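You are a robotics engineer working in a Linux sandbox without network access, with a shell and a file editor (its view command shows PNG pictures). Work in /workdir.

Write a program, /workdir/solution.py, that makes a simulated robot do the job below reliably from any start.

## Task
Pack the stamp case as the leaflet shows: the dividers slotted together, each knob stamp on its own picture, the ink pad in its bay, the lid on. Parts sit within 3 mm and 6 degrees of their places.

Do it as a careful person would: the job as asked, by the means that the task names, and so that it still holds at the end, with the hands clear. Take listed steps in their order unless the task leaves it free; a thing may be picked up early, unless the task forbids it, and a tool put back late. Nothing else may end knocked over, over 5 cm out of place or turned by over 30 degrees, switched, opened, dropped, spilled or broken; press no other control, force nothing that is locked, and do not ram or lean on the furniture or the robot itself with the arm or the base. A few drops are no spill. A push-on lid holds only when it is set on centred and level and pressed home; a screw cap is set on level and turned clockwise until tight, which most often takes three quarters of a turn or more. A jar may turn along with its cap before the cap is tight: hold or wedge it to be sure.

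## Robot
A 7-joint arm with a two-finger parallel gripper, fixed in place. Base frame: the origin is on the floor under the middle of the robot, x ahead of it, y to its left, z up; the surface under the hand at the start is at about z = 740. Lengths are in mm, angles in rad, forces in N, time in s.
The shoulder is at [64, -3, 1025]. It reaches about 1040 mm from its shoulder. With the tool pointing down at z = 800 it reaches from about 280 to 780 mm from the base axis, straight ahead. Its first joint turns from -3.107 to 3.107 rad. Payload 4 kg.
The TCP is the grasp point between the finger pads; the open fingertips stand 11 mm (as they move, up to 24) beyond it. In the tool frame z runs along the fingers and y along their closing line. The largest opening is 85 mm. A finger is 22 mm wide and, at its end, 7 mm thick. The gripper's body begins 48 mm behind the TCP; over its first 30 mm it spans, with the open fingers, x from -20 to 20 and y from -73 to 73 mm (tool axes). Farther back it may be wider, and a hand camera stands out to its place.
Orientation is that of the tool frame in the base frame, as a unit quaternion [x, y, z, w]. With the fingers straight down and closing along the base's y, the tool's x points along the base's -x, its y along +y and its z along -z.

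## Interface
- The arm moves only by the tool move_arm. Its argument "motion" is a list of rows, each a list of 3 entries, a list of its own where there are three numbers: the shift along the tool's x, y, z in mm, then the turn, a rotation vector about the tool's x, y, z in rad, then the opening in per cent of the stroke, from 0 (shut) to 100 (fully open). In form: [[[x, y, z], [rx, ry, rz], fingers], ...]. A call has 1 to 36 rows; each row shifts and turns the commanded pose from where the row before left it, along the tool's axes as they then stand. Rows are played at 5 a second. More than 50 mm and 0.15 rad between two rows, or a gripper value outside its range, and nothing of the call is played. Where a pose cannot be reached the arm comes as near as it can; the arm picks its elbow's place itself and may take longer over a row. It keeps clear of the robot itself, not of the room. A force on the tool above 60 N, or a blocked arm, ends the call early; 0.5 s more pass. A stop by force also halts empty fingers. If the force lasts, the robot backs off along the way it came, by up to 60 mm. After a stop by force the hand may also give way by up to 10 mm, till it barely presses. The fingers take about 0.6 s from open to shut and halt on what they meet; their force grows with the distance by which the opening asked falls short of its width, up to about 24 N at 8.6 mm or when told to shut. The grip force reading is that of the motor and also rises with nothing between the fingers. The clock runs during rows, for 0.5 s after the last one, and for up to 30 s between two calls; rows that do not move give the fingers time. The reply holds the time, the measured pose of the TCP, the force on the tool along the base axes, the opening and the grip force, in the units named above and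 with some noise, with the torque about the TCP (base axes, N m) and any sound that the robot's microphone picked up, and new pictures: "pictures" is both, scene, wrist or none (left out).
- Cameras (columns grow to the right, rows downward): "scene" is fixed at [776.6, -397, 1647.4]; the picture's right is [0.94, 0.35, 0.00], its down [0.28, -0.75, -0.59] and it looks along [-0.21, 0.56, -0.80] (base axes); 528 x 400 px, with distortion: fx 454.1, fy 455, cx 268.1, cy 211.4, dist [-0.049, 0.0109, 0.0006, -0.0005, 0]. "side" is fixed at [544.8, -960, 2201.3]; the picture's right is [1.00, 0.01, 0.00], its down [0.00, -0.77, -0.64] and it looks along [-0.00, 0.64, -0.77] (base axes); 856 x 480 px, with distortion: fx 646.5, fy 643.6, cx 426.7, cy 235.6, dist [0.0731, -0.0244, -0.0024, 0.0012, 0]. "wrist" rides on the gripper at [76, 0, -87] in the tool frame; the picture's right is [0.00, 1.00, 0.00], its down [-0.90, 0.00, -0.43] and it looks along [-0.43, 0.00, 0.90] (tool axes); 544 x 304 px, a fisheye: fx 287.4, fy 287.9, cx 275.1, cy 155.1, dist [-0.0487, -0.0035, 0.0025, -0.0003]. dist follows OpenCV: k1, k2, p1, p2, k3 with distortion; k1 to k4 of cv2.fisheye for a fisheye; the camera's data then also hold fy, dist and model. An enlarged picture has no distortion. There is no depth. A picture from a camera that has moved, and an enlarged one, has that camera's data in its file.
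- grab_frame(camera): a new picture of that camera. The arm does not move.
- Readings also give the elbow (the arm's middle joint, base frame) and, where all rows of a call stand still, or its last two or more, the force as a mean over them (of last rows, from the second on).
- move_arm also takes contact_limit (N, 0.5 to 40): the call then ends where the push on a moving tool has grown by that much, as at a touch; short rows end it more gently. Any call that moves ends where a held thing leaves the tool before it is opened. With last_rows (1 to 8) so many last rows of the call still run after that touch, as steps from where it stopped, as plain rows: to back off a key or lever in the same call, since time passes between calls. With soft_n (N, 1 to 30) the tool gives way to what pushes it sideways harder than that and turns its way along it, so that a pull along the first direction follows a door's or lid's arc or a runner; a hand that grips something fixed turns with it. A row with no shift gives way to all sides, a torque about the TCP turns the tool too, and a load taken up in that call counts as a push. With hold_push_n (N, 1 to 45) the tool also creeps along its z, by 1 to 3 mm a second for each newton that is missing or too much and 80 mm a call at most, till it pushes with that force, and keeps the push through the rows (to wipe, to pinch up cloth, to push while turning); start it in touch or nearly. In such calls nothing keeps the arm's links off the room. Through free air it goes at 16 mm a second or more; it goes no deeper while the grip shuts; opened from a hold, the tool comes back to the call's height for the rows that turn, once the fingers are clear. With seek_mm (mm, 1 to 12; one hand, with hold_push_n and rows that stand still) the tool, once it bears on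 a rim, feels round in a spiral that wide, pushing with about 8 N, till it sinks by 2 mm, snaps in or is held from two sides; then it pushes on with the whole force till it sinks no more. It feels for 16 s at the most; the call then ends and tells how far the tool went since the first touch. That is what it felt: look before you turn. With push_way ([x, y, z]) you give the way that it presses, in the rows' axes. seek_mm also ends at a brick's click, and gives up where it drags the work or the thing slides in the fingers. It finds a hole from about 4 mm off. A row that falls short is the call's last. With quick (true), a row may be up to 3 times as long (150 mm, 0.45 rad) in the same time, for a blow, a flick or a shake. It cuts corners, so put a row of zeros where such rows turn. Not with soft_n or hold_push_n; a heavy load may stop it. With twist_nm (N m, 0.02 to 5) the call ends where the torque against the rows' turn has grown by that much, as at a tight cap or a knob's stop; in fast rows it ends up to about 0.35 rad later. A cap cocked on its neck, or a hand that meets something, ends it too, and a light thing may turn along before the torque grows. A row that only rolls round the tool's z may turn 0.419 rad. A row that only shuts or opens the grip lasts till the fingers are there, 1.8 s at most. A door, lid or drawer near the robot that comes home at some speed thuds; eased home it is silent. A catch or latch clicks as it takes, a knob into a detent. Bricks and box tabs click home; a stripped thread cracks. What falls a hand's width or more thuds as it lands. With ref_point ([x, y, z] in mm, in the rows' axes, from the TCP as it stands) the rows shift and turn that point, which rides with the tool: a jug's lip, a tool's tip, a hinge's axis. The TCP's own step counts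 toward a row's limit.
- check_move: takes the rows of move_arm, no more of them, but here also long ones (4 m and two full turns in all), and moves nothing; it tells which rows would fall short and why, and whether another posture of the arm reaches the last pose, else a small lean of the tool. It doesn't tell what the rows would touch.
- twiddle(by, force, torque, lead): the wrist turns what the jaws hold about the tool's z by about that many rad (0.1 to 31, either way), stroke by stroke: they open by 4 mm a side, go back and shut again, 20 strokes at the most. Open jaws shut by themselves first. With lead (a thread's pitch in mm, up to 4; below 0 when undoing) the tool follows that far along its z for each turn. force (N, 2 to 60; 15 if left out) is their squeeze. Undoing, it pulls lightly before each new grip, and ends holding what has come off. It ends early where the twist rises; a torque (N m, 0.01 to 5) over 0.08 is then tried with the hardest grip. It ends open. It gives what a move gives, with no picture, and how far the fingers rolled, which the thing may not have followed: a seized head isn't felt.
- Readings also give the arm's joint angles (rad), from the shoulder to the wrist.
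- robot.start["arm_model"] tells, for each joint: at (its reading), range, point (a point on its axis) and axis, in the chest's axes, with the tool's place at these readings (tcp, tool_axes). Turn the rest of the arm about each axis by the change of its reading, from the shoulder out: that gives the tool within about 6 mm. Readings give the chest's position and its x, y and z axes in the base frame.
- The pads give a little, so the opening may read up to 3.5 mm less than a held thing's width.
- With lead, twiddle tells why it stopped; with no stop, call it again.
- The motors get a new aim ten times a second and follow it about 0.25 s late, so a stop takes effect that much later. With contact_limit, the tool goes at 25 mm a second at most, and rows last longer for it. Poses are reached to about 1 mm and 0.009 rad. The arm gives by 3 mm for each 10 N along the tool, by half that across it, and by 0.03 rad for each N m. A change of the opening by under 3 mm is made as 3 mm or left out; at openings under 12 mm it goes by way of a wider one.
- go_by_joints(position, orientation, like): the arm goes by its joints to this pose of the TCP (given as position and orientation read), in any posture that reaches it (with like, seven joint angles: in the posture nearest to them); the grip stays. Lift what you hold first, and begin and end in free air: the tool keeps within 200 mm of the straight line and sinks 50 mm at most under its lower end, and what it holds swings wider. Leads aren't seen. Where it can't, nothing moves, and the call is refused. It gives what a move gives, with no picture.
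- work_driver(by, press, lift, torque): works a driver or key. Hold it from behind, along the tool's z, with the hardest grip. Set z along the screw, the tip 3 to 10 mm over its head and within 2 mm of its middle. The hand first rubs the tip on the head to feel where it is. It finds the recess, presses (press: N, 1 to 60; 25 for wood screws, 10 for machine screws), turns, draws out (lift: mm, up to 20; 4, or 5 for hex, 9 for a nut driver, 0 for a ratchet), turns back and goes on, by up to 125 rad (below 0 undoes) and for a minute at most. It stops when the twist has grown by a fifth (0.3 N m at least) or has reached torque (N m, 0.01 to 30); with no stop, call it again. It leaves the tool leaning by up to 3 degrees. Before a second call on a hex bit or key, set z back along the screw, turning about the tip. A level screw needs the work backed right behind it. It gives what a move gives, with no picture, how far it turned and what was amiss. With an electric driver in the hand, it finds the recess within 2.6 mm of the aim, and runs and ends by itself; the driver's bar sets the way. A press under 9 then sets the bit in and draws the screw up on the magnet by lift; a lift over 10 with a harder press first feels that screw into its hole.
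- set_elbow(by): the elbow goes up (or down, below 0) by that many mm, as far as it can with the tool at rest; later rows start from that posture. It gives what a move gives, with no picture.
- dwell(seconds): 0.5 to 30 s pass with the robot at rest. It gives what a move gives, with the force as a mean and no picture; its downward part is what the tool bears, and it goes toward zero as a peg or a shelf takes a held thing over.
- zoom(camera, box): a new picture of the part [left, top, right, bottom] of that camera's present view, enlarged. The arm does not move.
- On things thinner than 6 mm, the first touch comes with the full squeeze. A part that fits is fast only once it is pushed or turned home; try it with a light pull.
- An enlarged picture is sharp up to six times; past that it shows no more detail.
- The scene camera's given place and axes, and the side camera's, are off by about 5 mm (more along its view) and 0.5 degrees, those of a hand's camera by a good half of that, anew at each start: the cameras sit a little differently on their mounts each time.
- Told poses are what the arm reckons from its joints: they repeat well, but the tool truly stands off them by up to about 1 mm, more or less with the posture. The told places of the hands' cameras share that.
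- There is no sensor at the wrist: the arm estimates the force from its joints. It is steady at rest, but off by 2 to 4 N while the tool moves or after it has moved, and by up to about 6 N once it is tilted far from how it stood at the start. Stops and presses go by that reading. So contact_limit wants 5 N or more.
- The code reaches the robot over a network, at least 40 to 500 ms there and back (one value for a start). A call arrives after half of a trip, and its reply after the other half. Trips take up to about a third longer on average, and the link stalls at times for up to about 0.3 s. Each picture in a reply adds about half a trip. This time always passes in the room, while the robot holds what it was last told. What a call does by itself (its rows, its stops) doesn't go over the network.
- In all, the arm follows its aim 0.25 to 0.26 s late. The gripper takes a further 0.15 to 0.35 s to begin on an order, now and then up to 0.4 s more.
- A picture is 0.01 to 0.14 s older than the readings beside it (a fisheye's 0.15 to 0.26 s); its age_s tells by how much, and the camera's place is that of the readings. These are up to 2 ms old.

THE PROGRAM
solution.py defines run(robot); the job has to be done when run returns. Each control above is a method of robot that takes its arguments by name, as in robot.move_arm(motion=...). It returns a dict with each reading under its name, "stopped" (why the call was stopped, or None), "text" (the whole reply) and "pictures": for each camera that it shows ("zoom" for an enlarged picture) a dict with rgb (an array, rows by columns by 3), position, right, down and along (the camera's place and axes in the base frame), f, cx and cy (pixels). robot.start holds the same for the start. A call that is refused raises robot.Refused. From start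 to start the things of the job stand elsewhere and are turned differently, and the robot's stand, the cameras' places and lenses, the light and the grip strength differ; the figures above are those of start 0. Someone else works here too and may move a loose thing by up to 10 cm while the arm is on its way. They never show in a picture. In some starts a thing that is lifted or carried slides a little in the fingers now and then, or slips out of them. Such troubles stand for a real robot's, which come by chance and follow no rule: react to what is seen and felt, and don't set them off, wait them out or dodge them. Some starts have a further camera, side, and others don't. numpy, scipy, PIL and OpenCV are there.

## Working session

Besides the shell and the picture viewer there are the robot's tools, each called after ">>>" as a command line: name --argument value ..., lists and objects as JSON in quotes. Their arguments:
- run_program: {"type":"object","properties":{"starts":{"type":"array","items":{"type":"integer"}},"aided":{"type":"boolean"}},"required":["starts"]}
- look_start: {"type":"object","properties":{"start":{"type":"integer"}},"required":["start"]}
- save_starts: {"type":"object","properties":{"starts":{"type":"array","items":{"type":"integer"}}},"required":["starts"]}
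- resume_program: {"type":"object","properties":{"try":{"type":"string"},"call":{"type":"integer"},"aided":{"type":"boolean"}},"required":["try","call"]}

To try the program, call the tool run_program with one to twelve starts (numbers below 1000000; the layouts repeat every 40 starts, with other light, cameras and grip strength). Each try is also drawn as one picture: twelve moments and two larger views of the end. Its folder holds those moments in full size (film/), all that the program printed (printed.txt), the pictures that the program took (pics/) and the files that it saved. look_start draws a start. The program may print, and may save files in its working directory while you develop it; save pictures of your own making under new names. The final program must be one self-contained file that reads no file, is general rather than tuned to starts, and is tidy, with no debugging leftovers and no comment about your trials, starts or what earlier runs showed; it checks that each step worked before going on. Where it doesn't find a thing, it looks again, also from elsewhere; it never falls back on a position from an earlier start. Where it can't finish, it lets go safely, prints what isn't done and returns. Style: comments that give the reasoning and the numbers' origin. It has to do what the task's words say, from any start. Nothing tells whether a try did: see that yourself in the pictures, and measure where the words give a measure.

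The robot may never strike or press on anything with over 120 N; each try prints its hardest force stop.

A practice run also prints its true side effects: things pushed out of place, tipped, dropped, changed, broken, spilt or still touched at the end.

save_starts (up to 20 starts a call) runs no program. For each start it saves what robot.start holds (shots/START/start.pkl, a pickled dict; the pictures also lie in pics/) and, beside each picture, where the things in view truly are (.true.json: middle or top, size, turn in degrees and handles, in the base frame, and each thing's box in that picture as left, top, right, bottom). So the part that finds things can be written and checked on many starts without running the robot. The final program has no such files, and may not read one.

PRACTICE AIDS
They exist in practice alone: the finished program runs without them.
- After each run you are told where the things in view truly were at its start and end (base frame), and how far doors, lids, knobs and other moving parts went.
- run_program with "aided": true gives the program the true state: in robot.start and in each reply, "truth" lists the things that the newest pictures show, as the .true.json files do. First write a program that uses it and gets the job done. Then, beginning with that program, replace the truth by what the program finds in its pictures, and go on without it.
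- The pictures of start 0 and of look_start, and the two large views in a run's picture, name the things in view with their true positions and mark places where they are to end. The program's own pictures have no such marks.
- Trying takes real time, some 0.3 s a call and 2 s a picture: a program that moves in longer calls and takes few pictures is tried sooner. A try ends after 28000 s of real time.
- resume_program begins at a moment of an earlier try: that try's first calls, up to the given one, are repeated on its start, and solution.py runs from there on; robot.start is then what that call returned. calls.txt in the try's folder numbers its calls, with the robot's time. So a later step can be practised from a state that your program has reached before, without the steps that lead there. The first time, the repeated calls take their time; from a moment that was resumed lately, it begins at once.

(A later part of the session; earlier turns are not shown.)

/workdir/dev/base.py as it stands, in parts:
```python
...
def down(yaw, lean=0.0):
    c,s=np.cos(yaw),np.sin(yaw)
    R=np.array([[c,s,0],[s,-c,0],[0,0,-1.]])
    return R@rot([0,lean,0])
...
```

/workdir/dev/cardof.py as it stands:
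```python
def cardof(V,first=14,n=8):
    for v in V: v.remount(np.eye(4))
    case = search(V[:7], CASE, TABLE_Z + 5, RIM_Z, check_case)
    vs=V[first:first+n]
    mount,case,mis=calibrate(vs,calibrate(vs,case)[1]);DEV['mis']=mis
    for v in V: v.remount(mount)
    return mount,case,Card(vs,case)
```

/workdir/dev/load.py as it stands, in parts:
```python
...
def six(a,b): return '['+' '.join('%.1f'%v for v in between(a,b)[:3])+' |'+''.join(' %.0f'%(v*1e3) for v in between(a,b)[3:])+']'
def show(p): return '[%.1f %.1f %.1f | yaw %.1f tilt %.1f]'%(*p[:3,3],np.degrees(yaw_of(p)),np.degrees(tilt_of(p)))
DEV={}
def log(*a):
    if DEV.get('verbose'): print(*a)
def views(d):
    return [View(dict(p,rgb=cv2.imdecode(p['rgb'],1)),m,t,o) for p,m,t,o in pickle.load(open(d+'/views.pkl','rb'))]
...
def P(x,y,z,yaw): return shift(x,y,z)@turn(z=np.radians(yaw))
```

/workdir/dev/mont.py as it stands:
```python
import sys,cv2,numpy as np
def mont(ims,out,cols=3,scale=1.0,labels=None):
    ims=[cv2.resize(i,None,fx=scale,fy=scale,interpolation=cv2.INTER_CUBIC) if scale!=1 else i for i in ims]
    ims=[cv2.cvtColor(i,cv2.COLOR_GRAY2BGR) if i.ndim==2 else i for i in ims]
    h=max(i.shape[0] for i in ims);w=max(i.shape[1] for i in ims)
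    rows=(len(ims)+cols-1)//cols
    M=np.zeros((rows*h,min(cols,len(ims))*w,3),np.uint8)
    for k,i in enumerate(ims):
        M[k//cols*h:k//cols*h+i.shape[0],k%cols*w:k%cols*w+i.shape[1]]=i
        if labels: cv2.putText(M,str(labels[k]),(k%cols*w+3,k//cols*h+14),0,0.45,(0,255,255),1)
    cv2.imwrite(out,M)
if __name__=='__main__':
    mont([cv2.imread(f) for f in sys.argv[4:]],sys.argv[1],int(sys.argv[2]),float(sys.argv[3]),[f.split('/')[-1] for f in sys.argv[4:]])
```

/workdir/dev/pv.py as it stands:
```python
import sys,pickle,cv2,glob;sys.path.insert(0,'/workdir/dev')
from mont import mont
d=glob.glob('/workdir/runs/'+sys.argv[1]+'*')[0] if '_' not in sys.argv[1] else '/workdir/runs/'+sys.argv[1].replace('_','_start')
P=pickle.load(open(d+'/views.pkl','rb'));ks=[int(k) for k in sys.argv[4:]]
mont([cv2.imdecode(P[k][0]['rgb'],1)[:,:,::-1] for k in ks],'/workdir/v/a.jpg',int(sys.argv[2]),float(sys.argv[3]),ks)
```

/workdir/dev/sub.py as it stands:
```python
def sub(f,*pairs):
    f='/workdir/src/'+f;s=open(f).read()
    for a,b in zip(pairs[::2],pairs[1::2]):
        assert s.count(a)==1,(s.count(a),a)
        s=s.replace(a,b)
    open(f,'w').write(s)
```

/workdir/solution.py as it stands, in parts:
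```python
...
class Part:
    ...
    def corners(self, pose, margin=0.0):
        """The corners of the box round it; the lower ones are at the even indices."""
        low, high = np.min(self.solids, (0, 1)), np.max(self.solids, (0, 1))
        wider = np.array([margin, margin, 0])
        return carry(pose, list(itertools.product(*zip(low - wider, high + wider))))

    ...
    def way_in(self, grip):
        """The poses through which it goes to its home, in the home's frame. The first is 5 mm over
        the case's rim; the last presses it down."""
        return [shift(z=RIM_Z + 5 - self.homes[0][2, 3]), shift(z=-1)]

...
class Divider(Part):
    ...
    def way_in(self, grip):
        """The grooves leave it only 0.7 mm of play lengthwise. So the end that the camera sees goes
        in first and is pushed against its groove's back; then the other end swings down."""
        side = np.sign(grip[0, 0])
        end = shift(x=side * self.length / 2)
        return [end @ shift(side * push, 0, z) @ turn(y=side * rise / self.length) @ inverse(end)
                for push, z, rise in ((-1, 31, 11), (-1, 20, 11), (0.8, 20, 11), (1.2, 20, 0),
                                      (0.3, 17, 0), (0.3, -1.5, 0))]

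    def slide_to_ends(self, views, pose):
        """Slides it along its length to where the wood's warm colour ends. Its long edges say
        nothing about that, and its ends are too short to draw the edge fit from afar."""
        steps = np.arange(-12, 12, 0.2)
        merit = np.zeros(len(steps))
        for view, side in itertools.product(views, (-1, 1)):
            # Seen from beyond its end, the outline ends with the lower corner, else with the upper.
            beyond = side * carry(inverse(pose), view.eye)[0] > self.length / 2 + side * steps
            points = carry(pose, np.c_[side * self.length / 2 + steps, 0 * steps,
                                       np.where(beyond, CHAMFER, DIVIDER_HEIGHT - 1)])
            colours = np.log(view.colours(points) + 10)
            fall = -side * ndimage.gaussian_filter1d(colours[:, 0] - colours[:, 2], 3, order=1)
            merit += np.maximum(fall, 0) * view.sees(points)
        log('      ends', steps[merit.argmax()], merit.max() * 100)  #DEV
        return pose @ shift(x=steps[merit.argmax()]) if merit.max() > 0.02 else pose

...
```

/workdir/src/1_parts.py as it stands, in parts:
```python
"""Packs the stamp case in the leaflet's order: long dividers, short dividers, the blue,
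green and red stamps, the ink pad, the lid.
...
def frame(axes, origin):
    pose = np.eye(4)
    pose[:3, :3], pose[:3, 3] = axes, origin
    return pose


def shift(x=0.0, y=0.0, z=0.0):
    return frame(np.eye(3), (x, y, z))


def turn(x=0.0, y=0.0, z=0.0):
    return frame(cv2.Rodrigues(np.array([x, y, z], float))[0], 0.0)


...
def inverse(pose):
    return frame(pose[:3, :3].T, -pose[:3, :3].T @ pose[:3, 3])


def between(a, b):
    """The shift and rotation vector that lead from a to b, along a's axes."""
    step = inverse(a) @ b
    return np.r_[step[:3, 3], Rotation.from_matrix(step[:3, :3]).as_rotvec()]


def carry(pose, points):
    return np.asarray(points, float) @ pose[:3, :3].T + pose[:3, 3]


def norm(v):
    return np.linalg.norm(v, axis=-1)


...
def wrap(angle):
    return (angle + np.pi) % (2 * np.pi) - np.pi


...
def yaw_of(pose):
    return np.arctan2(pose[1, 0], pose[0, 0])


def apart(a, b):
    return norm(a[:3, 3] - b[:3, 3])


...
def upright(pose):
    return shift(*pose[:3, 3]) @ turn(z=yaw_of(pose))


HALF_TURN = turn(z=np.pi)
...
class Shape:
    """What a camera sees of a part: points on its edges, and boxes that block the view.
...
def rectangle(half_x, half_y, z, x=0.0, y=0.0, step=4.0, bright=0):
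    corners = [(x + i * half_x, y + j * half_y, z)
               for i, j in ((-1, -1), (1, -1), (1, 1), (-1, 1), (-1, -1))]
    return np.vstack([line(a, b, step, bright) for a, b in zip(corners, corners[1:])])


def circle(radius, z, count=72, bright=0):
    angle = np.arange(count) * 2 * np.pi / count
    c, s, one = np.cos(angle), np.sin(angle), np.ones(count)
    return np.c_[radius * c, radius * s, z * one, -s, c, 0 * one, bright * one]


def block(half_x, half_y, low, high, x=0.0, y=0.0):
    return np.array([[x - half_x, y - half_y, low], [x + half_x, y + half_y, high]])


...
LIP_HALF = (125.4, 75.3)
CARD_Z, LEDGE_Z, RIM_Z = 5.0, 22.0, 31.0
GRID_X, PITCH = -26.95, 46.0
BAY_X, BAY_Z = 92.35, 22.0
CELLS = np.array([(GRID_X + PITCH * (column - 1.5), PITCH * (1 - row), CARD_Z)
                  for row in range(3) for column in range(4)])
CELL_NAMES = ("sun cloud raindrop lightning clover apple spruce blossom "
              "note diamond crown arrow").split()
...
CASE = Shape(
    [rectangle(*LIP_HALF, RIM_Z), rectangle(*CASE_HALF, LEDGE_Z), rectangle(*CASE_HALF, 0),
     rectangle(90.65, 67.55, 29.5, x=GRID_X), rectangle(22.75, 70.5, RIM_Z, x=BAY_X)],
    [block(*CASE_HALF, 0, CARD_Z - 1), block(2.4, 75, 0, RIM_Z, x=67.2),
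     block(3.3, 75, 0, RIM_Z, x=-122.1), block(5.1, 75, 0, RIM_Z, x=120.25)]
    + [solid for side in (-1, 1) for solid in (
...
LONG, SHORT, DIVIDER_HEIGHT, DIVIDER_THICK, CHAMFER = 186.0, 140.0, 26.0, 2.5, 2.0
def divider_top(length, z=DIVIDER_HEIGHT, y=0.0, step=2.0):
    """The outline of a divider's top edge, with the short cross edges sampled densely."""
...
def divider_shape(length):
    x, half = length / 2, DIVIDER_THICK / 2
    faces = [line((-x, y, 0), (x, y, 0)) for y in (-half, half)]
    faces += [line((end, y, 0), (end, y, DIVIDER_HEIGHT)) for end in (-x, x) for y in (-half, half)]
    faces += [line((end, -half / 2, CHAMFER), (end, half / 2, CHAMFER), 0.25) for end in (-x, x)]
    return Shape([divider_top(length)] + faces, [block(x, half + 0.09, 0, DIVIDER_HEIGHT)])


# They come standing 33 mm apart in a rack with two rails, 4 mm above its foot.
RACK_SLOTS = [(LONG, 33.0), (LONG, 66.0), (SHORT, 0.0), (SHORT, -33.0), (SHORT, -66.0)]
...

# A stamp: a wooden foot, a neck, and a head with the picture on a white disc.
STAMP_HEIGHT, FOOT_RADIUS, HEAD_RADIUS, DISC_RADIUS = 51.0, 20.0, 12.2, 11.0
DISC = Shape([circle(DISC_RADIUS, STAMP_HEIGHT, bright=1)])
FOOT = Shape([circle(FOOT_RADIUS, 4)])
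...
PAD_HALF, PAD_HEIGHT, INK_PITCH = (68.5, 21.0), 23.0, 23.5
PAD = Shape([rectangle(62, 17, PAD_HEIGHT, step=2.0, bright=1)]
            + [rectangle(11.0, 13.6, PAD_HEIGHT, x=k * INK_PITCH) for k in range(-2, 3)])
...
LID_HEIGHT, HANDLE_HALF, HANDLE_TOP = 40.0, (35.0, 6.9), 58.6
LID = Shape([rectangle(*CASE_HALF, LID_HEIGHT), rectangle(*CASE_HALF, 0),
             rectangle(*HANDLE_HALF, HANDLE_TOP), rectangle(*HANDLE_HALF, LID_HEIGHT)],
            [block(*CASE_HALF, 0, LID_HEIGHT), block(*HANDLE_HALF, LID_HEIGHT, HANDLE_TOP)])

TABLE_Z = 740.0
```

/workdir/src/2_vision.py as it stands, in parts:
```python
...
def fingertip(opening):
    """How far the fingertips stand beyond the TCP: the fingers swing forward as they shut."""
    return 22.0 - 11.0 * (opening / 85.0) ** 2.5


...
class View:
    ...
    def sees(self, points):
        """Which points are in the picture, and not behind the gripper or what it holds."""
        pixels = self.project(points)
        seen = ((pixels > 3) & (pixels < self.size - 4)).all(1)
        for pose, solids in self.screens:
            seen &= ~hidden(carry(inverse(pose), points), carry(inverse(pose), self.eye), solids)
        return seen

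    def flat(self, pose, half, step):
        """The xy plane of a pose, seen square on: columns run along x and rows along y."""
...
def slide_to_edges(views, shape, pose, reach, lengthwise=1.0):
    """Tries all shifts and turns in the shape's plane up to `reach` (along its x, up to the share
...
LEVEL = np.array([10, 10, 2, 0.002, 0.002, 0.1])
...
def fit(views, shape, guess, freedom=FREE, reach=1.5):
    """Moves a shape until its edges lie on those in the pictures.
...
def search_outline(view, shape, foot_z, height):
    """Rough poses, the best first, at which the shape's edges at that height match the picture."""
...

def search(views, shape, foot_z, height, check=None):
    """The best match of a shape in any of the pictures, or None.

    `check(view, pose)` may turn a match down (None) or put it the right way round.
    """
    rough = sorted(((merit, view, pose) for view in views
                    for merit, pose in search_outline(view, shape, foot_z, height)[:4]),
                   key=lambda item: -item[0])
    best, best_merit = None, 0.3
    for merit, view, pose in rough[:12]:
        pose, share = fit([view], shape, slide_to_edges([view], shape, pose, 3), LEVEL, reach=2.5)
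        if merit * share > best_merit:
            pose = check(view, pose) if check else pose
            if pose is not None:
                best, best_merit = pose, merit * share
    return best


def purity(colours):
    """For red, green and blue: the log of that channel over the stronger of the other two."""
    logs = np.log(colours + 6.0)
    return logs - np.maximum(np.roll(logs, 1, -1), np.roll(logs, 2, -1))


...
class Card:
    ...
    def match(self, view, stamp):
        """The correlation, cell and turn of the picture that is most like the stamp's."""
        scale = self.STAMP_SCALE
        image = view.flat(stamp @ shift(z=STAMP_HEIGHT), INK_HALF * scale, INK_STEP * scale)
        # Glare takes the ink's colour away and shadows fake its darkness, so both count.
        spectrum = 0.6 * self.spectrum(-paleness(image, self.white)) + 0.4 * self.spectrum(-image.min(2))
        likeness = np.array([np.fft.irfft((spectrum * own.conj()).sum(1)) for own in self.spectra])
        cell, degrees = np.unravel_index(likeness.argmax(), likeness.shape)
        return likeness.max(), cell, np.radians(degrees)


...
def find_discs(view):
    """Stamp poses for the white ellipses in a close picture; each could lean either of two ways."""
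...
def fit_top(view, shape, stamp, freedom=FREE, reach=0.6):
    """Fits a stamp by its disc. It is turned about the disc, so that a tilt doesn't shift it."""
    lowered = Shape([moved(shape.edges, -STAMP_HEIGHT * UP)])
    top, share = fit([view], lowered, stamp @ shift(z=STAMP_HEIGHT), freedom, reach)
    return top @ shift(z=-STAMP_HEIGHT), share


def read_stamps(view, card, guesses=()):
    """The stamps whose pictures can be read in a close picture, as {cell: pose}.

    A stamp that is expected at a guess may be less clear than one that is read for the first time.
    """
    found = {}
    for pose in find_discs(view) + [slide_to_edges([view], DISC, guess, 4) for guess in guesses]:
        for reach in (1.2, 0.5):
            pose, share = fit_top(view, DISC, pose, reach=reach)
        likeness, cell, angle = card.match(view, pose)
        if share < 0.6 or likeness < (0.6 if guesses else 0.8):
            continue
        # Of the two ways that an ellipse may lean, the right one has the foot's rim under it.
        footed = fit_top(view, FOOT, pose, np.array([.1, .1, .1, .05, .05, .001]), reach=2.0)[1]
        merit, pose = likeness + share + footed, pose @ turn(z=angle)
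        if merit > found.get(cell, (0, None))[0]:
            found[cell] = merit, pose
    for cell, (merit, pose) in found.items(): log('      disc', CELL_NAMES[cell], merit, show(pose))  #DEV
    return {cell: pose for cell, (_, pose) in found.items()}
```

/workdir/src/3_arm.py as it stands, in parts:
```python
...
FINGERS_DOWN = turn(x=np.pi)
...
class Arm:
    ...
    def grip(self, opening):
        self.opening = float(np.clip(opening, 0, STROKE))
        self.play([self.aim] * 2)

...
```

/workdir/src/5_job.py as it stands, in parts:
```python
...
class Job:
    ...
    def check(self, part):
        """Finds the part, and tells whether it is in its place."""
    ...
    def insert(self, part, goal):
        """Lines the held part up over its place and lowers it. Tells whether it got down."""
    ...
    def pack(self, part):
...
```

```bash
cd /workdir && cat > /tmp/g.py <<'E'
import sys,re
L=open(sys.argv[1]).read().split('\n');d=f=''
for l in L:
    if ' down' in l: d=l[l.index('down')+4:]
    if 'free' in l: f=l[l.index('free')-28:]
    if 'TEST' in l: print(l[l.index('TEST')+4:],'down',d,'hand',f)
    if 'OFF' in l: print(l,d)
E
python3 /tmp/g.py runs/022_start0/log.txt; tail -3 runs/022_start0/log.txt
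```

```text
c80 v29    OFF long divider [0.3 -0.3 -0.4 | 0 1 0]  [-0.4 -0.3 -0.9 | 1 5 -1] [ 0.2 -0.3  1.6]
 0 0 True [0.5 -0.7 0.2 | 0 0 1] down  [0.1 0.6 -0.5 | -0 -0 1] [0.4 0.5 2.8] hand 0.2] [-0.1 0.1 0.4 | 0 1 1] free 0.97 [-0.2 -0.0 0.1 | -0 5 0]
 1 0 True [-0.4 -0.5 0.1 | 0 0 1] down  [-0.5 0.1 -0.2 | 2 1 2] [1.7 3.1 0.7] hand 1] [-0.2 0.1 -0.1 | 0 0 -0] free 0.96 [-0.2 -0.0 0.1 | -0 4 0]
 -1 0 True [0.5 -0.2 0.1 | 0 0 -1] down  [0.3 -0.0 -0.3 | 3 -1 -1] [-3.   2.3  1.4] hand .3] [0.2 -0.1 0.3 | 0 1 -1] free 0.96 [-0.1 0.0 -0.1 | 0 5 0]
 0 1.2 False [0.5 -0.2 -0.1 | 0 0 0] down  [1.9 -0.0 24.5 | -3 -7 -4] [-3.3  1.9  2.4] hand ] [-0.1 0.1 -0.2 | 0 -0 -2] free 0.97 [-0.0 0.0 -0.0 | 1 1 0]
 0 -1.2 False [0.3 0.6 -0.1 | 0 0 2] down  [0.9 -0.5 23.6 | 2 -6 -7] [-1.9 -0.8  3.4] hand 5] [-0.4 -0.3 0.3 | 0 -0 1] free 0.95 [0.1 -0.0 1.1 | 0 -30 -0]
 1.7 0 True [-1.6 -0.9 0.2 | 0 0 -1] down  [-0.1 0.0 -0.3 | -2 6 -2] [-2.1  3.3  3.3] hand  0.9] [0.1 0.4 0.2 | 0 0 0] free 0.98 [-0.0 0.1 -0.1 | 2 2 0]
 -1.7 0 True [1.6 -0.6 -0.2 | 0 0 2] down  [-0.5 0.0 -0.1 | 1 3 1] [-1.6 -1.1  5. ] hand .7] [-0.2 -0.4 0.0 | 0 0 1] free 0.94 [-0.1 0.0 0.1 | 1 2 0]
 1 -1 False [1.1 0.2 0.0 | 0 0 2] down  [-0.9 0.3 9.9 | -6 -6 4] [-1.8  0.6  0.8] hand 1.0] [0.2 0.2 0.2 | 0 0 -2] free 0.9 [-0.0 0.0 1.0 | 1 -3 0]
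 -1 1 True [1.1 -1.9 0.2 | 0 0 2] down  [-0.8 0.1 0.1 | -4 0 -0] [0.6 2.5 5.8] hand 0.2] [0.0 0.7 -0.1 | 1 0 1] free 0.9 [-0.0 0.0 -0.1 | 2 4 -0]
c245 v58    OFF long divider [4.1 0.3 -0.9 | 0 1 -2]  [-0.1 0.5 -0.1 | -2 -3 -1] [ 1.  -2.6  2.3]
    raise Failure("not packed")
<run_path>.Failure: not packed
```

```bash
cd /workdir && grep -B12 "OFF long divider \[4.1" runs/022_start0/log.txt | cut -c1-140; grep STOP runs/022_start0/log.txt | cut -c1-40; python3 dev/pv.py 022_0 4 0.7 54 55 57 58
```

```text
c220 v53       refit 0.98 [559.2 288.1 812.0 | yaw 135.7 tilt 0.6] [2.3 0.2 0.0 | 0 0 7] free 0.98 [-0.0 0.0 0.1 | 2 0 -0]
c220 v53    in hand long divider 2.4 [2.3 0.2 0.0 | 0 0 7]
c227 v53       settle 5 0.35
c228 v53    down [-0.8 0.1 0.1 | -4 0 -0] [0.6 2.5 5.8]
c232 v54       ends 0.2 4.93
c232 v54       refit 0.86 [560.0 289.0 811.1 | yaw 135.6 tilt 0.2] [0.0 0.7 -0.1 | 1 0 1] free 0.9 [-0.0 0.0 -0.1 | 2 4 -0]
c233 v55       case 0.89 [1.1 -1.9 0.2 | -0 -2 2]
c233 v55 TEST -1 1 True [1.1 -1.9 0.2 | 0 0 2]
c237 v55       settle 2 0.27
c238 v55    down [-0.1 0.5 -0.1 | -2 -3 -1] [ 1.  -2.6  2.3]
c244 v57       refit 0.67 [565.6 276.3 753.0 | yaw 135.7 tilt 0.1] [-0.2 4.4 -0.6 | 0 1 7] free 0.82 [0.3 0.3 -1.7 | -3 1 -1]
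c245 v58       case 0.84 [0.5 0.5 -0.1 | 0 -1 0]
c245 v58    OFF long divider [4.1 0.3 -0.9 | 0 1 -2]
c140 v40    STOP stopped in row 12: the 
c164 v43    STOP stopped in row 12: the 
c207 v50    STOP stopped in row 18: the 
```

View /workdir/v/a.jpg

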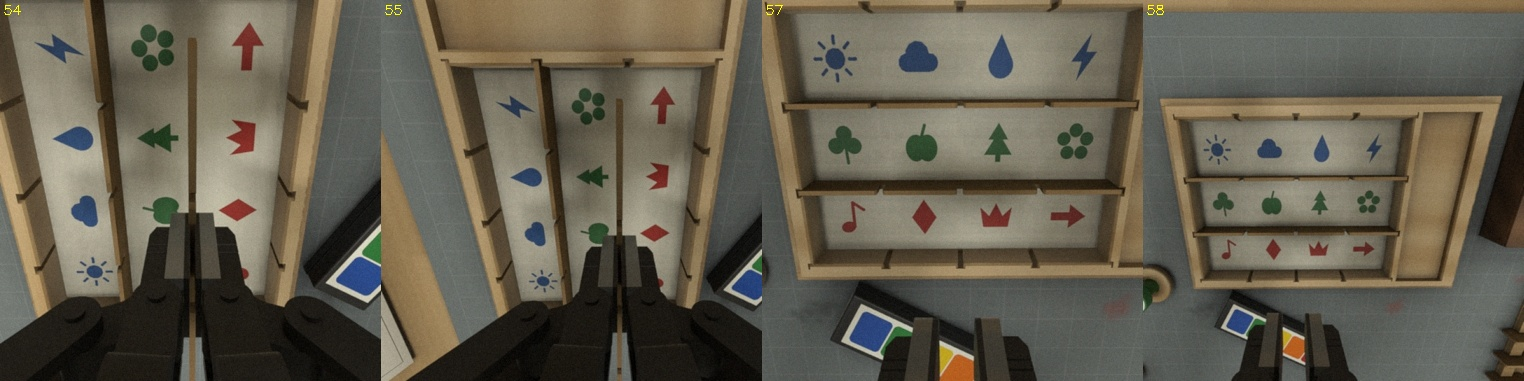

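```bash
cd /workdir
cat > /tmp/t.py <<'E'
exec(open('dev/load.py').read())
V=views('runs/020_start0');ims=[]
rack=P(657.7,-79.6,748.6,-45.3)@shift(0,66,0)
for k in (66,67):
    im=np.uint8(np.clip(V[k].flat(rack@shift(0,-35,12),62,0.2)*1.2,0,255))
    for x in (-50,-37.5,37.5,50):
        for y in (-75,-68.8,-63.2,-35.8,-30.2,-2.8,2.8): cv2.circle(im,(int(310+x*5),int(310+(y+35)*5)),1,(255,0,255),-1)
    ims.append(im[::-1,:,::-1])
mont(ims,'v/a.jpg',4,1,list(range(8)))
E
python3 /tmp/t.py
```

```text
(no output)
```

View /workdir/v/a.jpg

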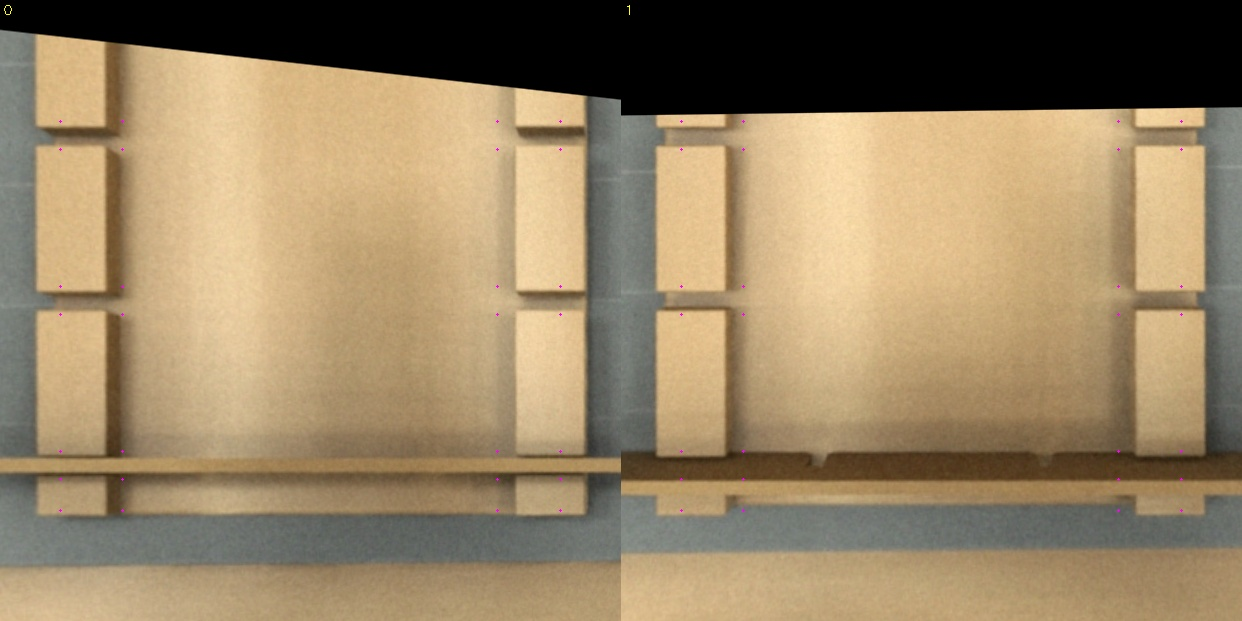

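```bash
cd /workdir && mkdir -p old && cp -r src old/src_022 && cat > src/4_kinds.py <<'E'
# ---------------------------------------------------------------------------- the things

class Thing:
    """Something on the table. `pose` is where it was last seen, or None."""

    distance = 260.0    # from where the camera sees all of it

    def __init__(self, name, shape, solids):
        self.name, self.shape, self.solids = name, shape, solids
        self.pose = None

    def corners(self, pose, margin=0.0):
        """The corners of the box round it; the lower ones are at the even indices."""
        low, high = np.min(self.solids, (0, 1)), np.max(self.solids, (0, 1))
        return carry(pose, list(itertools.product(*zip(low - margin, high + margin))))

    def middle(self, pose):
        return self.corners(pose).mean(0)

    def candidates(self, views):
        """Rough poses at which distant pictures seem to show it, the likeliest first."""
        raise NotImplementedError

    def refit(self, views, guess):
        """Its pose in close pictures if that is within a few mm of the guess, else None."""
        pose, _ = fit(views, self.shape, slide_to_edges(views, self.shape, guess, 6), reach=3)
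        pose, share = fit(views, self.shape, pose)
        log('      refit', self.name, share, show(pose), six(guess, pose))  #DEV
        return pose if share > 0.55 else None

    def seen_at(self, pose):
        self.pose = pose


class Holder(Thing):
    """The case or the rack. It stands level, and its contents go along if it is shifted."""

    distance = 300.0

    def __init__(self, name, shape):
        super().__init__(name, shape, shape.solids)
        self.contents = []

    def filled_shape(self):
        """Its edges as far as the contents leave them in sight."""
        return Shape([self.shape.edges], self.solids + [
            np.sort(carry(inverse(self.pose) @ part.pose, solid), 0)
            for part in self.contents for solid in part.solids])

    def refit(self, views, guess):
        shape = self.filled_shape()
        pose, share = fit(views, shape, slide_to_edges(views, shape, guess, 6), LEVEL)
        log('      refit', self.name, share, six(guess, pose))  #DEV
        return upright(pose) if share > 0.55 else None

    def seen_at(self, pose):
        for part in self.contents:
            part.pose = pose @ inverse(self.pose) @ part.pose
        self.pose = pose


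class Case(Holder):
    def __init__(self):
        super().__init__("case", CASE)

    def candidates(self, views):
        return search(views, CASE, RIM_Z, check_case)


class Rack(Holder):
    def __init__(self):
        super().__init__("rack", rack_shape([]))
        self.slots = RACK_SLOTS

    def candidates(self, views):
        return search(views, rack_shape(self.slots), RACK_TOP if self.slots else RAIL_Z)


class Part(Thing):
    """A thing to pack. `homes` are its poses in the case's frame (two if it may go in either way
    round)."""

    play = 2.5          # how far from its home it may be seen, to be sure of the task's 3 mm
    aim = 0.7           # how closely it is lined up: about half of what its place takes in

    def __init__(self, name, shape, solids, homes):
        super().__init__(name, shape, solids)
        self.homes = homes
        self.origin = None          # where it stood before it was first lifted
        self.inspected = False      # seen closely since it was last touched

    def is_at(self, place):
        off = between(place, self.pose)
        rise = (self.corners(self.pose) - self.corners(place))[:, 2]
        return norm(off[:2]) < self.play and abs(off[5]) < 0.07 and rise.max() < self.play

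    def pinches(self):
        """The ways to hold it, as (tool axes at the fingertips in its frame, width there)."""
        raise NotImplementedError

    def way_in(self, grip):
        """The poses through which it goes to its home, in the home's frame. The first is 5 mm over
        the case's rim; the last presses it down."""
        return [shift(z=RIM_Z + 5 - self.homes[0][2, 3]), shift(z=-1.5)]


def from_above(x, z, yaw):
    return shift(x, 0, z) @ turn(z=yaw) @ FINGERS_DOWN


class Divider(Part):
    aim = 0.45

    def __init__(self, length, home):
        super().__init__("long divider" if length == LONG else "short divider",
                         divider_shape(length),
                         [block(length / 2, DIVIDER_THICK / 2, 0, DIVIDER_HEIGHT)],
                         [home, home @ HALF_TURN])
        self.length = length

    def pinches(self):
        # 70 mm from the end on the camera's side: that end stays in the picture, and the fingers
        # are between two slots. Their tips stay 12 mm over the floor.
        return [(from_above(side * (self.length / 2 - 70), 12, yaw), DIVIDER_THICK)
                for side, yaw in ((1, 0), (-1, np.pi))]

    def edge_pinches(self):
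        """Across its long edges, for when it lies flat; near the middle, where it balances."""
        return [(shift(x, 0, DIVIDER_HEIGHT / 2) @ turn(x=side * np.pi / 2)
                 @ from_above(0, -DIVIDER_THICK, yaw), DIVIDER_HEIGHT)
                for x in (0, -5, 5) for side in (-1, 1) for yaw in (0, np.pi)]

    def way_in(self, grip):
        """The grooves leave it only 0.7 mm of play lengthwise. So the end that the camera sees goes
        in first and is pushed against its groove's back; then the other end swings down."""
        side = np.sign(grip[0, 0])
        end = shift(x=side * self.length / 2)
        return [end @ shift(side * push, 0, z) @ turn(y=side * rise / self.length) @ inverse(end)
                for push, z, rise in ((-1, 31, 11), (-1, 20, 11), (0.8, 20, 11), (1.2, 20, 0),
                                      (0.3, 17, 0), (0.3, -2.5, 0))]

    def candidates(self, views):
        return []

    def slide_to_ends(self, views, pose):
        """Slides it along its length to where the wood's warm colour ends. Its long edges say
        nothing about that, and its ends are too short to draw the edge fit from afar."""
        steps = np.arange(-12, 12, 0.2)
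        merit = np.zeros(len(steps))
        for view, side in itertools.product(views, (-1, 1)):
            # Seen from beyond its end, the outline ends with the lower corner, else with the upper.
            beyond = side * carry(inverse(pose), view.eye)[0] > self.length / 2 + side * steps
            points = carry(pose, np.c_[side * self.length / 2 + steps, 0 * steps,
                                       np.where(beyond, CHAMFER, DIVIDER_HEIGHT - 1)])
            colours = np.log(view.colours(points) + 10)
            fall = -side * ndimage.gaussian_filter1d(colours[:, 0] - colours[:, 2], 3, order=1)
            merit += np.maximum(fall, 0) * view.sees(points)
        log('      ends', steps[merit.argmax()], merit.max() * 100)  #DEV
        return pose @ shift(x=steps[merit.argmax()]) if merit.max() > 0.02 else pose

    def refit(self, views, guess, free_ends=True):
        held = apart(views[0].tool, guess) < 55
        pose = slide_to_edges(views, self.shape, guess, 1.5 if held else 5, lengthwise=0)
        pose, _ = fit(views, self.shape, pose, np.array([0.01, 3, 0.5, 0.002, 0.002, 0.05]))
        if free_ends:
            pose = self.slide_to_ends(views, pose)
        level = fit(views, self.shape, pose, np.array([1, 3, 0.3, 0.002, 0.002, 0.05]), reach=1)
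        free = fit(views, self.shape, pose, np.array([1, 3, 4, 0.02, 0.06, 0.05]))
        log('      refit', level[1], show(level[0]), six(guess, level[0]), 'free', free[1], six(level[0], free[0]))  #DEV
        # Seen edge on, its height shows only in its apparent thickness, to about 1.5 mm.
        pose, share = free if norm(self.corners(free[0]) - self.corners(level[0])).max() > 2.5 else level
        return pose if share > 0.6 else None


class Stamp(Part):
    distance = 170.0
    # These pictures look the same in so many positions. The lightning only nearly does: which way
    # up it is gets decided at its first reading, when no finger shades it.
    SYMMETRY = {"sun": 8, "blossom": 5, "diamond": 2, "lightning": 2}

    def __init__(self, cell, card):
        super().__init__(CELL_NAMES[cell] + " stamp", DISC,
                         [block(FOOT_RADIUS, FOOT_RADIUS, 0, 14),
                          block(HEAD_RADIUS, HEAD_RADIUS, 14, STAMP_HEIGHT)], [shift(*CELLS[cell])])
        self.cell, self.card = cell, card

    def pinches(self):
        # The tips end just under the head: over the dividers, and with the disc in plain view.
        return [(from_above(0, 34, yaw), 2 * HEAD_RADIUS) for yaw in np.radians(range(0, 360, 15))]

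    def refit(self, views, guess):
        for view in views:
            pose = read_stamps(view, self.card, (self.cell, guess)).get(self.cell)
            if pose is not None:
                folds = self.SYMMETRY.get(CELL_NAMES[self.cell], 1)
                angle = yaw_of(inverse(pose) @ guess)
                return pose @ turn(z=angle - wrap(folds * angle) / folds)
        return None


class Pad(Part):
    def __init__(self):
        super().__init__("ink pad", PAD, [block(*PAD_HALF, 0, PAD_HEIGHT)],
                         [shift(BAY_X, 0, BAY_Z) @ turn(z=np.pi / 2)])

    def pinches(self):
        # Its upper 14 mm stand out of the bay.
        return [(from_above(0, 12, yaw), 2 * PAD_HALF[1]) for yaw in (0, np.pi)]

    def candidates(self, views):
        return search(views, PAD, PAD_HEIGHT, check_pad)


class Lid(Part):
    distance, aim = 330.0, 0.6

    def __init__(self):
        super().__init__("lid", LID, LID.solids, [shift(z=LID_Z), shift(z=LID_Z) @ HALF_TURN])

    def pinches(self):
        # By the handle's sides, or by its ends if the hand has to lean that way to reach it.
        return [(from_above(0, LID_HEIGHT + 3, k * np.pi / 2), 2 * HANDLE_HALF[1 - k % 2])
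                for k in range(4)]

    def way_in(self, grip):
        # The arm gives by some 0.5 mm for each newton, so this presses it home with about 15 N.
        return super().way_in(grip) + [shift(z=-9)]

    def candidates(self, views):
        return search(views, LID, LID_HEIGHT, check_lid)


E
python3 - <<'E'
import sys;sys.path.insert(0,'dev')
from sub import sub
s=open('src/1_parts.py').read()
a=s.index('# They come standing');b=s.index('# A stamp: a wooden')
s=s[:a]+'''# They come standing 33 mm apart in a rack, in the slots of two rails.
RACK_SLOTS = [(LONG, 66.0), (LONG, 33.0), (SHORT, 0.0), (SHORT, -33.0), (SHORT, -66.0)]
RACK_FLOOR, RAIL_Z, RACK_TOP = 4.0, 12.0, 30.0


def rack_shape(slots):
    """The rack with dividers in these slots."""
    cuts = np.sort([-75.7, 75.7] + [y + side * 1.8 for _, y in RACK_SLOTS for side in (-1, 1)])
    rails = [(7.0, (b - a) / 2, x, (a + b) / 2) for a, b in cuts.reshape(-1, 2) for x in (-48, 48)]
    return Shape([rectangle(hx, hy, RAIL_Z, x, y) for hx, hy, x, y in rails]
                 + [divider_top(length, RACK_TOP, y, 4.0) for length, y in slots],
                 [block(55, 75.7, 0, RACK_FLOOR)]
                 + [block(hx, hy, 0, RAIL_Z, x, y) for hx, hy, x, y in rails]
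                 + [block(length / 2, DIVIDER_THICK / 2, RACK_FLOOR, RACK_TOP, y=y)
                    for length, y in slots])


'''+s[b:]
s=s.replace('CARD_Z, LEDGE_Z, RIM_Z = 5.0, 22.0, 31.0','CARD_Z, LEDGE_Z, LID_Z, RIM_Z = 5.0, 22.0, 22.5, 31.0').replace('TABLE_Z = 740.0','TABLE_Z, MAT_Z = 740.0, 747.0     # the things stand on a cutting mat')
open('src/1_parts.py','w').write(s)
s=open('src/2_vision.py').read()
a=s.index('def search(');b=s.index('def purity(')
s=s[:a]+'''def search(views, shape, height, check=None):
    """Poses, the best first, at which the pictures show the shape standing level on the mat.

    `check(view, pose)` may turn a match down (None) or put it the right way round.
    """
    rough = sorted(((merit, view, pose) for view in views
                    for merit, pose in search_outline(view, shape, MAT_Z, height)[:4]),
                   key=lambda item: -item[0])
    found = []
    for merit, view, pose in rough[:16]:
        pose, share = fit([view], shape, slide_to_edges([view], shape, pose, 3), LEVEL, reach=2.5)
        pose = check(view, pose) if check else pose
        if merit * share > 0.3 and pose is not None:
            found.append((merit * share, pose))
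    return distinct(found)


def distinct(found, count=3):
    """The best few of some (merit, pose) pairs, as poses that differ from one another."""
    poses = []
    for _, pose in sorted(found, key=lambda item: -item[0]):
        if all(norm(between(pose, other) * [1, 1, 1, 40, 40, 40]) > 6 for other in poses):
            poses.append(pose)
    return poses[:count]


'''+s[b:]
a=s.index('def read_stamps(')
s=s[:a]+'''def read_stamps(view, card, expected=None):
    """The stamps whose pictures can be read in a close picture, as {cell: pose}.

    `expected` is a (cell, pose); right there, that stamp's picture may be dim or glaring.
    """
    found, poses = {}, find_discs(view)
    if expected:
        poses += [slide_to_edges([view], DISC, expected[1] @ shift(z=z), 5) for z in (0, -5)]
    for pose in poses:
        for reach in (1.2, 0.5):
            pose, share = fit_top(view, DISC, pose, reach=reach)
        likeness = card.match(view, pose)
        if expected and apart(pose, expected[1]) < 10:
            likeness[expected[0]] += 0.3 * (np.abs(wrap(np.radians(np.arange(360))
                                                        - yaw_of(inverse(pose) @ expected[1]))) < 0.4)
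        cell, degrees = np.unravel_index(likeness.argmax(), likeness.shape)
        if share < 0.6 or likeness.max() < 0.78:
            continue
        # Of the two ways that an ellipse may lean, the right one has the foot's rim under it.
        footed = fit_top(view, FOOT, pose, np.array([.1, .1, .1, .05, .05, .001]), reach=2.0)[1]
        merit, pose = likeness.max() + share + footed, pose @ turn(z=np.radians(degrees))
        if merit > found.get(cell, (0, None))[0]:
            found[cell] = merit, pose
    for cell, (merit, pose) in found.items(): log('      disc', CELL_NAMES[cell], merit, show(pose))  #DEV
    return {cell: pose for cell, (_, pose) in found.items()}


'''
open('src/2_vision.py','w').write(s)
sub('2_vision.py','"""The correlation, cell and turn of the picture that is most like the stamp\'s."""','"""How the stamp\'s picture correlates with each cell\'s, at each degree of turn."""',
'''        likeness = np.array([np.fft.irfft((spectrum * own.conj()).sum(1)) for own in self.spectra])
        cell, degrees = np.unravel_index(likeness.argmax(), likeness.shape)
        return likeness.max(), cell, np.radians(degrees)
''','''        return np.array([np.fft.irfft((spectrum * own.conj()).sum(1)) for own in self.spectra])
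''')
E
sed -i 's/search(V\[:7\], CASE, TABLE_Z + 5, RIM_Z, check_case)/search(V[:7], CASE, RIM_Z, check_case)[0]/' dev/cardof.py
cat > /tmp/t.py <<'E'
exec(open('dev/load.py').read());exec(open('dev/cardof.py').read())
V=views('runs/021_start4');m,c,card=cardof(V)
g=V[77].tool@inverse(from_above(0,34,0)@shift(z=-fingertip(24.4)))
for z in (0,-5):
    p=slide_to_edges([V[77]],DISC,g@shift(z=z),5)
    for r in (1.2,.5): p,s=fit_top(V[77],DISC,p,reach=r)
    print(six(g,p),s,card.match(V[77],p).max(1))
for r in ('021_start1','021_start2','021_start3','021_start4','020_start0'):
  V=views('runs/'+r)
  for T in (Case(),Rack(),Pad(),Lid()):
    t=time.process_time();print(r,T.name,[show(p)[1:-10] for p in T.candidates(V[:14])],round(time.process_time()-t))
E
python3 /tmp/t.py
```

```text
[-0.3 0.4 1.3 | -9 1 -88] 1.0 [ 0.43 -0.01  0.03  0.02  0.01  0.07  0.1   0.09  0.17 -0.02  0.04  0.03]
[-0.3 0.4 1.3 | -9 2 87] 1.0 [ 0.43 -0.01  0.03  0.02  0.01  0.07  0.1   0.09  0.17 -0.02  0.04  0.04]
021_start1 case ['510.3 272.2 750.7 | yaw -45.1', '511.6 271.3 744.8 | yaw -45.7'] 12
021_start1 rack ['603.2 1.6 749.9 | yaw -45.0', '579.8 -21.7 749.7 | yaw 135.0', '588.8 15.4 748.8 | yaw -45.0'] 13
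021_start1 ink pad ['393.0 190.1 748.7 | yaw 131.0'] 11
021_start1 lid ['805.1 164.1 752.0 | yaw 42.0', '805.1 164.1 752.0 | yaw -138.0'] 12
021_start2 case ['527.5 337.8 743.8 | yaw -45.4', '529.3 344.2 746.0 | yaw -47.6'] 11
021_start2 rack ['624.3 31.6 743.5 | yaw -45.6', '636.8 18.4 743.9 | yaw 134.3', '647.4 51.3 746.8 | yaw -45.7'] 13
021_start2 ink pad ['418.4 218.9 747.0 | yaw 130.6'] 10
021_start2 lid ['767.5 162.8 741.5 | yaw 134.5', '767.5 162.8 741.5 | yaw -45.5'] 11
021_start3 case ['633.7 242.1 746.0 | yaw -45.6', '625.2 235.2 744.5 | yaw -45.6', '639.4 236.1 747.5 | yaw -45.5'] 12
021_start3 rack ['731.2 -70.1 744.9 | yaw -45.6', '731.2 -70.0 745.0 | yaw 134.4', '728.2 -63.5 744.5 | yaw -45.6'] 12
021_start3 ink pad ['493.3 155.1 745.5 | yaw -68.5', '487.9 159.2 745.6 | yaw -68.4'] 10
021_start3 lid ['874.1 62.7 745.8 | yaw 134.5', '874.1 62.7 745.8 | yaw -45.5'] 11
021_start4 case ['601.9 343.5 749.4 | yaw -45.0', '597.1 339.6 749.8 | yaw -44.9', '601.8 348.9 747.2 | yaw -50.1'] 11
021_start4 rack ['701.7 32.8 749.0 | yaw -45.0', '656.7 -12.9 748.4 | yaw 135.1', '656.7 -12.9 748.4 | yaw -45.0'] 13
021_start4 ink pad ['471.1 240.0 749.0 | yaw -107.9'] 11
021_start4 lid ['843.7 167.8 748.5 | yaw -45.0', '843.7 167.8 748.5 | yaw 135.0'] 11
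020_start0 case ['602.8 279.2 751.9 | yaw -44.7', '603.1 276.1 743.1 | yaw -44.6', '589.1 285.1 744.3 | yaw -44.7'] 13
020_start0 rack ['704.2 -31.8 750.3 | yaw -44.7', '682.2 -55.4 750.6 | yaw -44.8', '682.4 -55.3 750.4 | yaw 135.2'] 13
020_start0 ink pad ['469.2 202.5 750.6 | yaw -74.0'] 10
020_start0 lid ['845.2 103.7 751.1 | yaw -44.7', '845.2 103.7 751.1 | yaw 135.3'] 12
```

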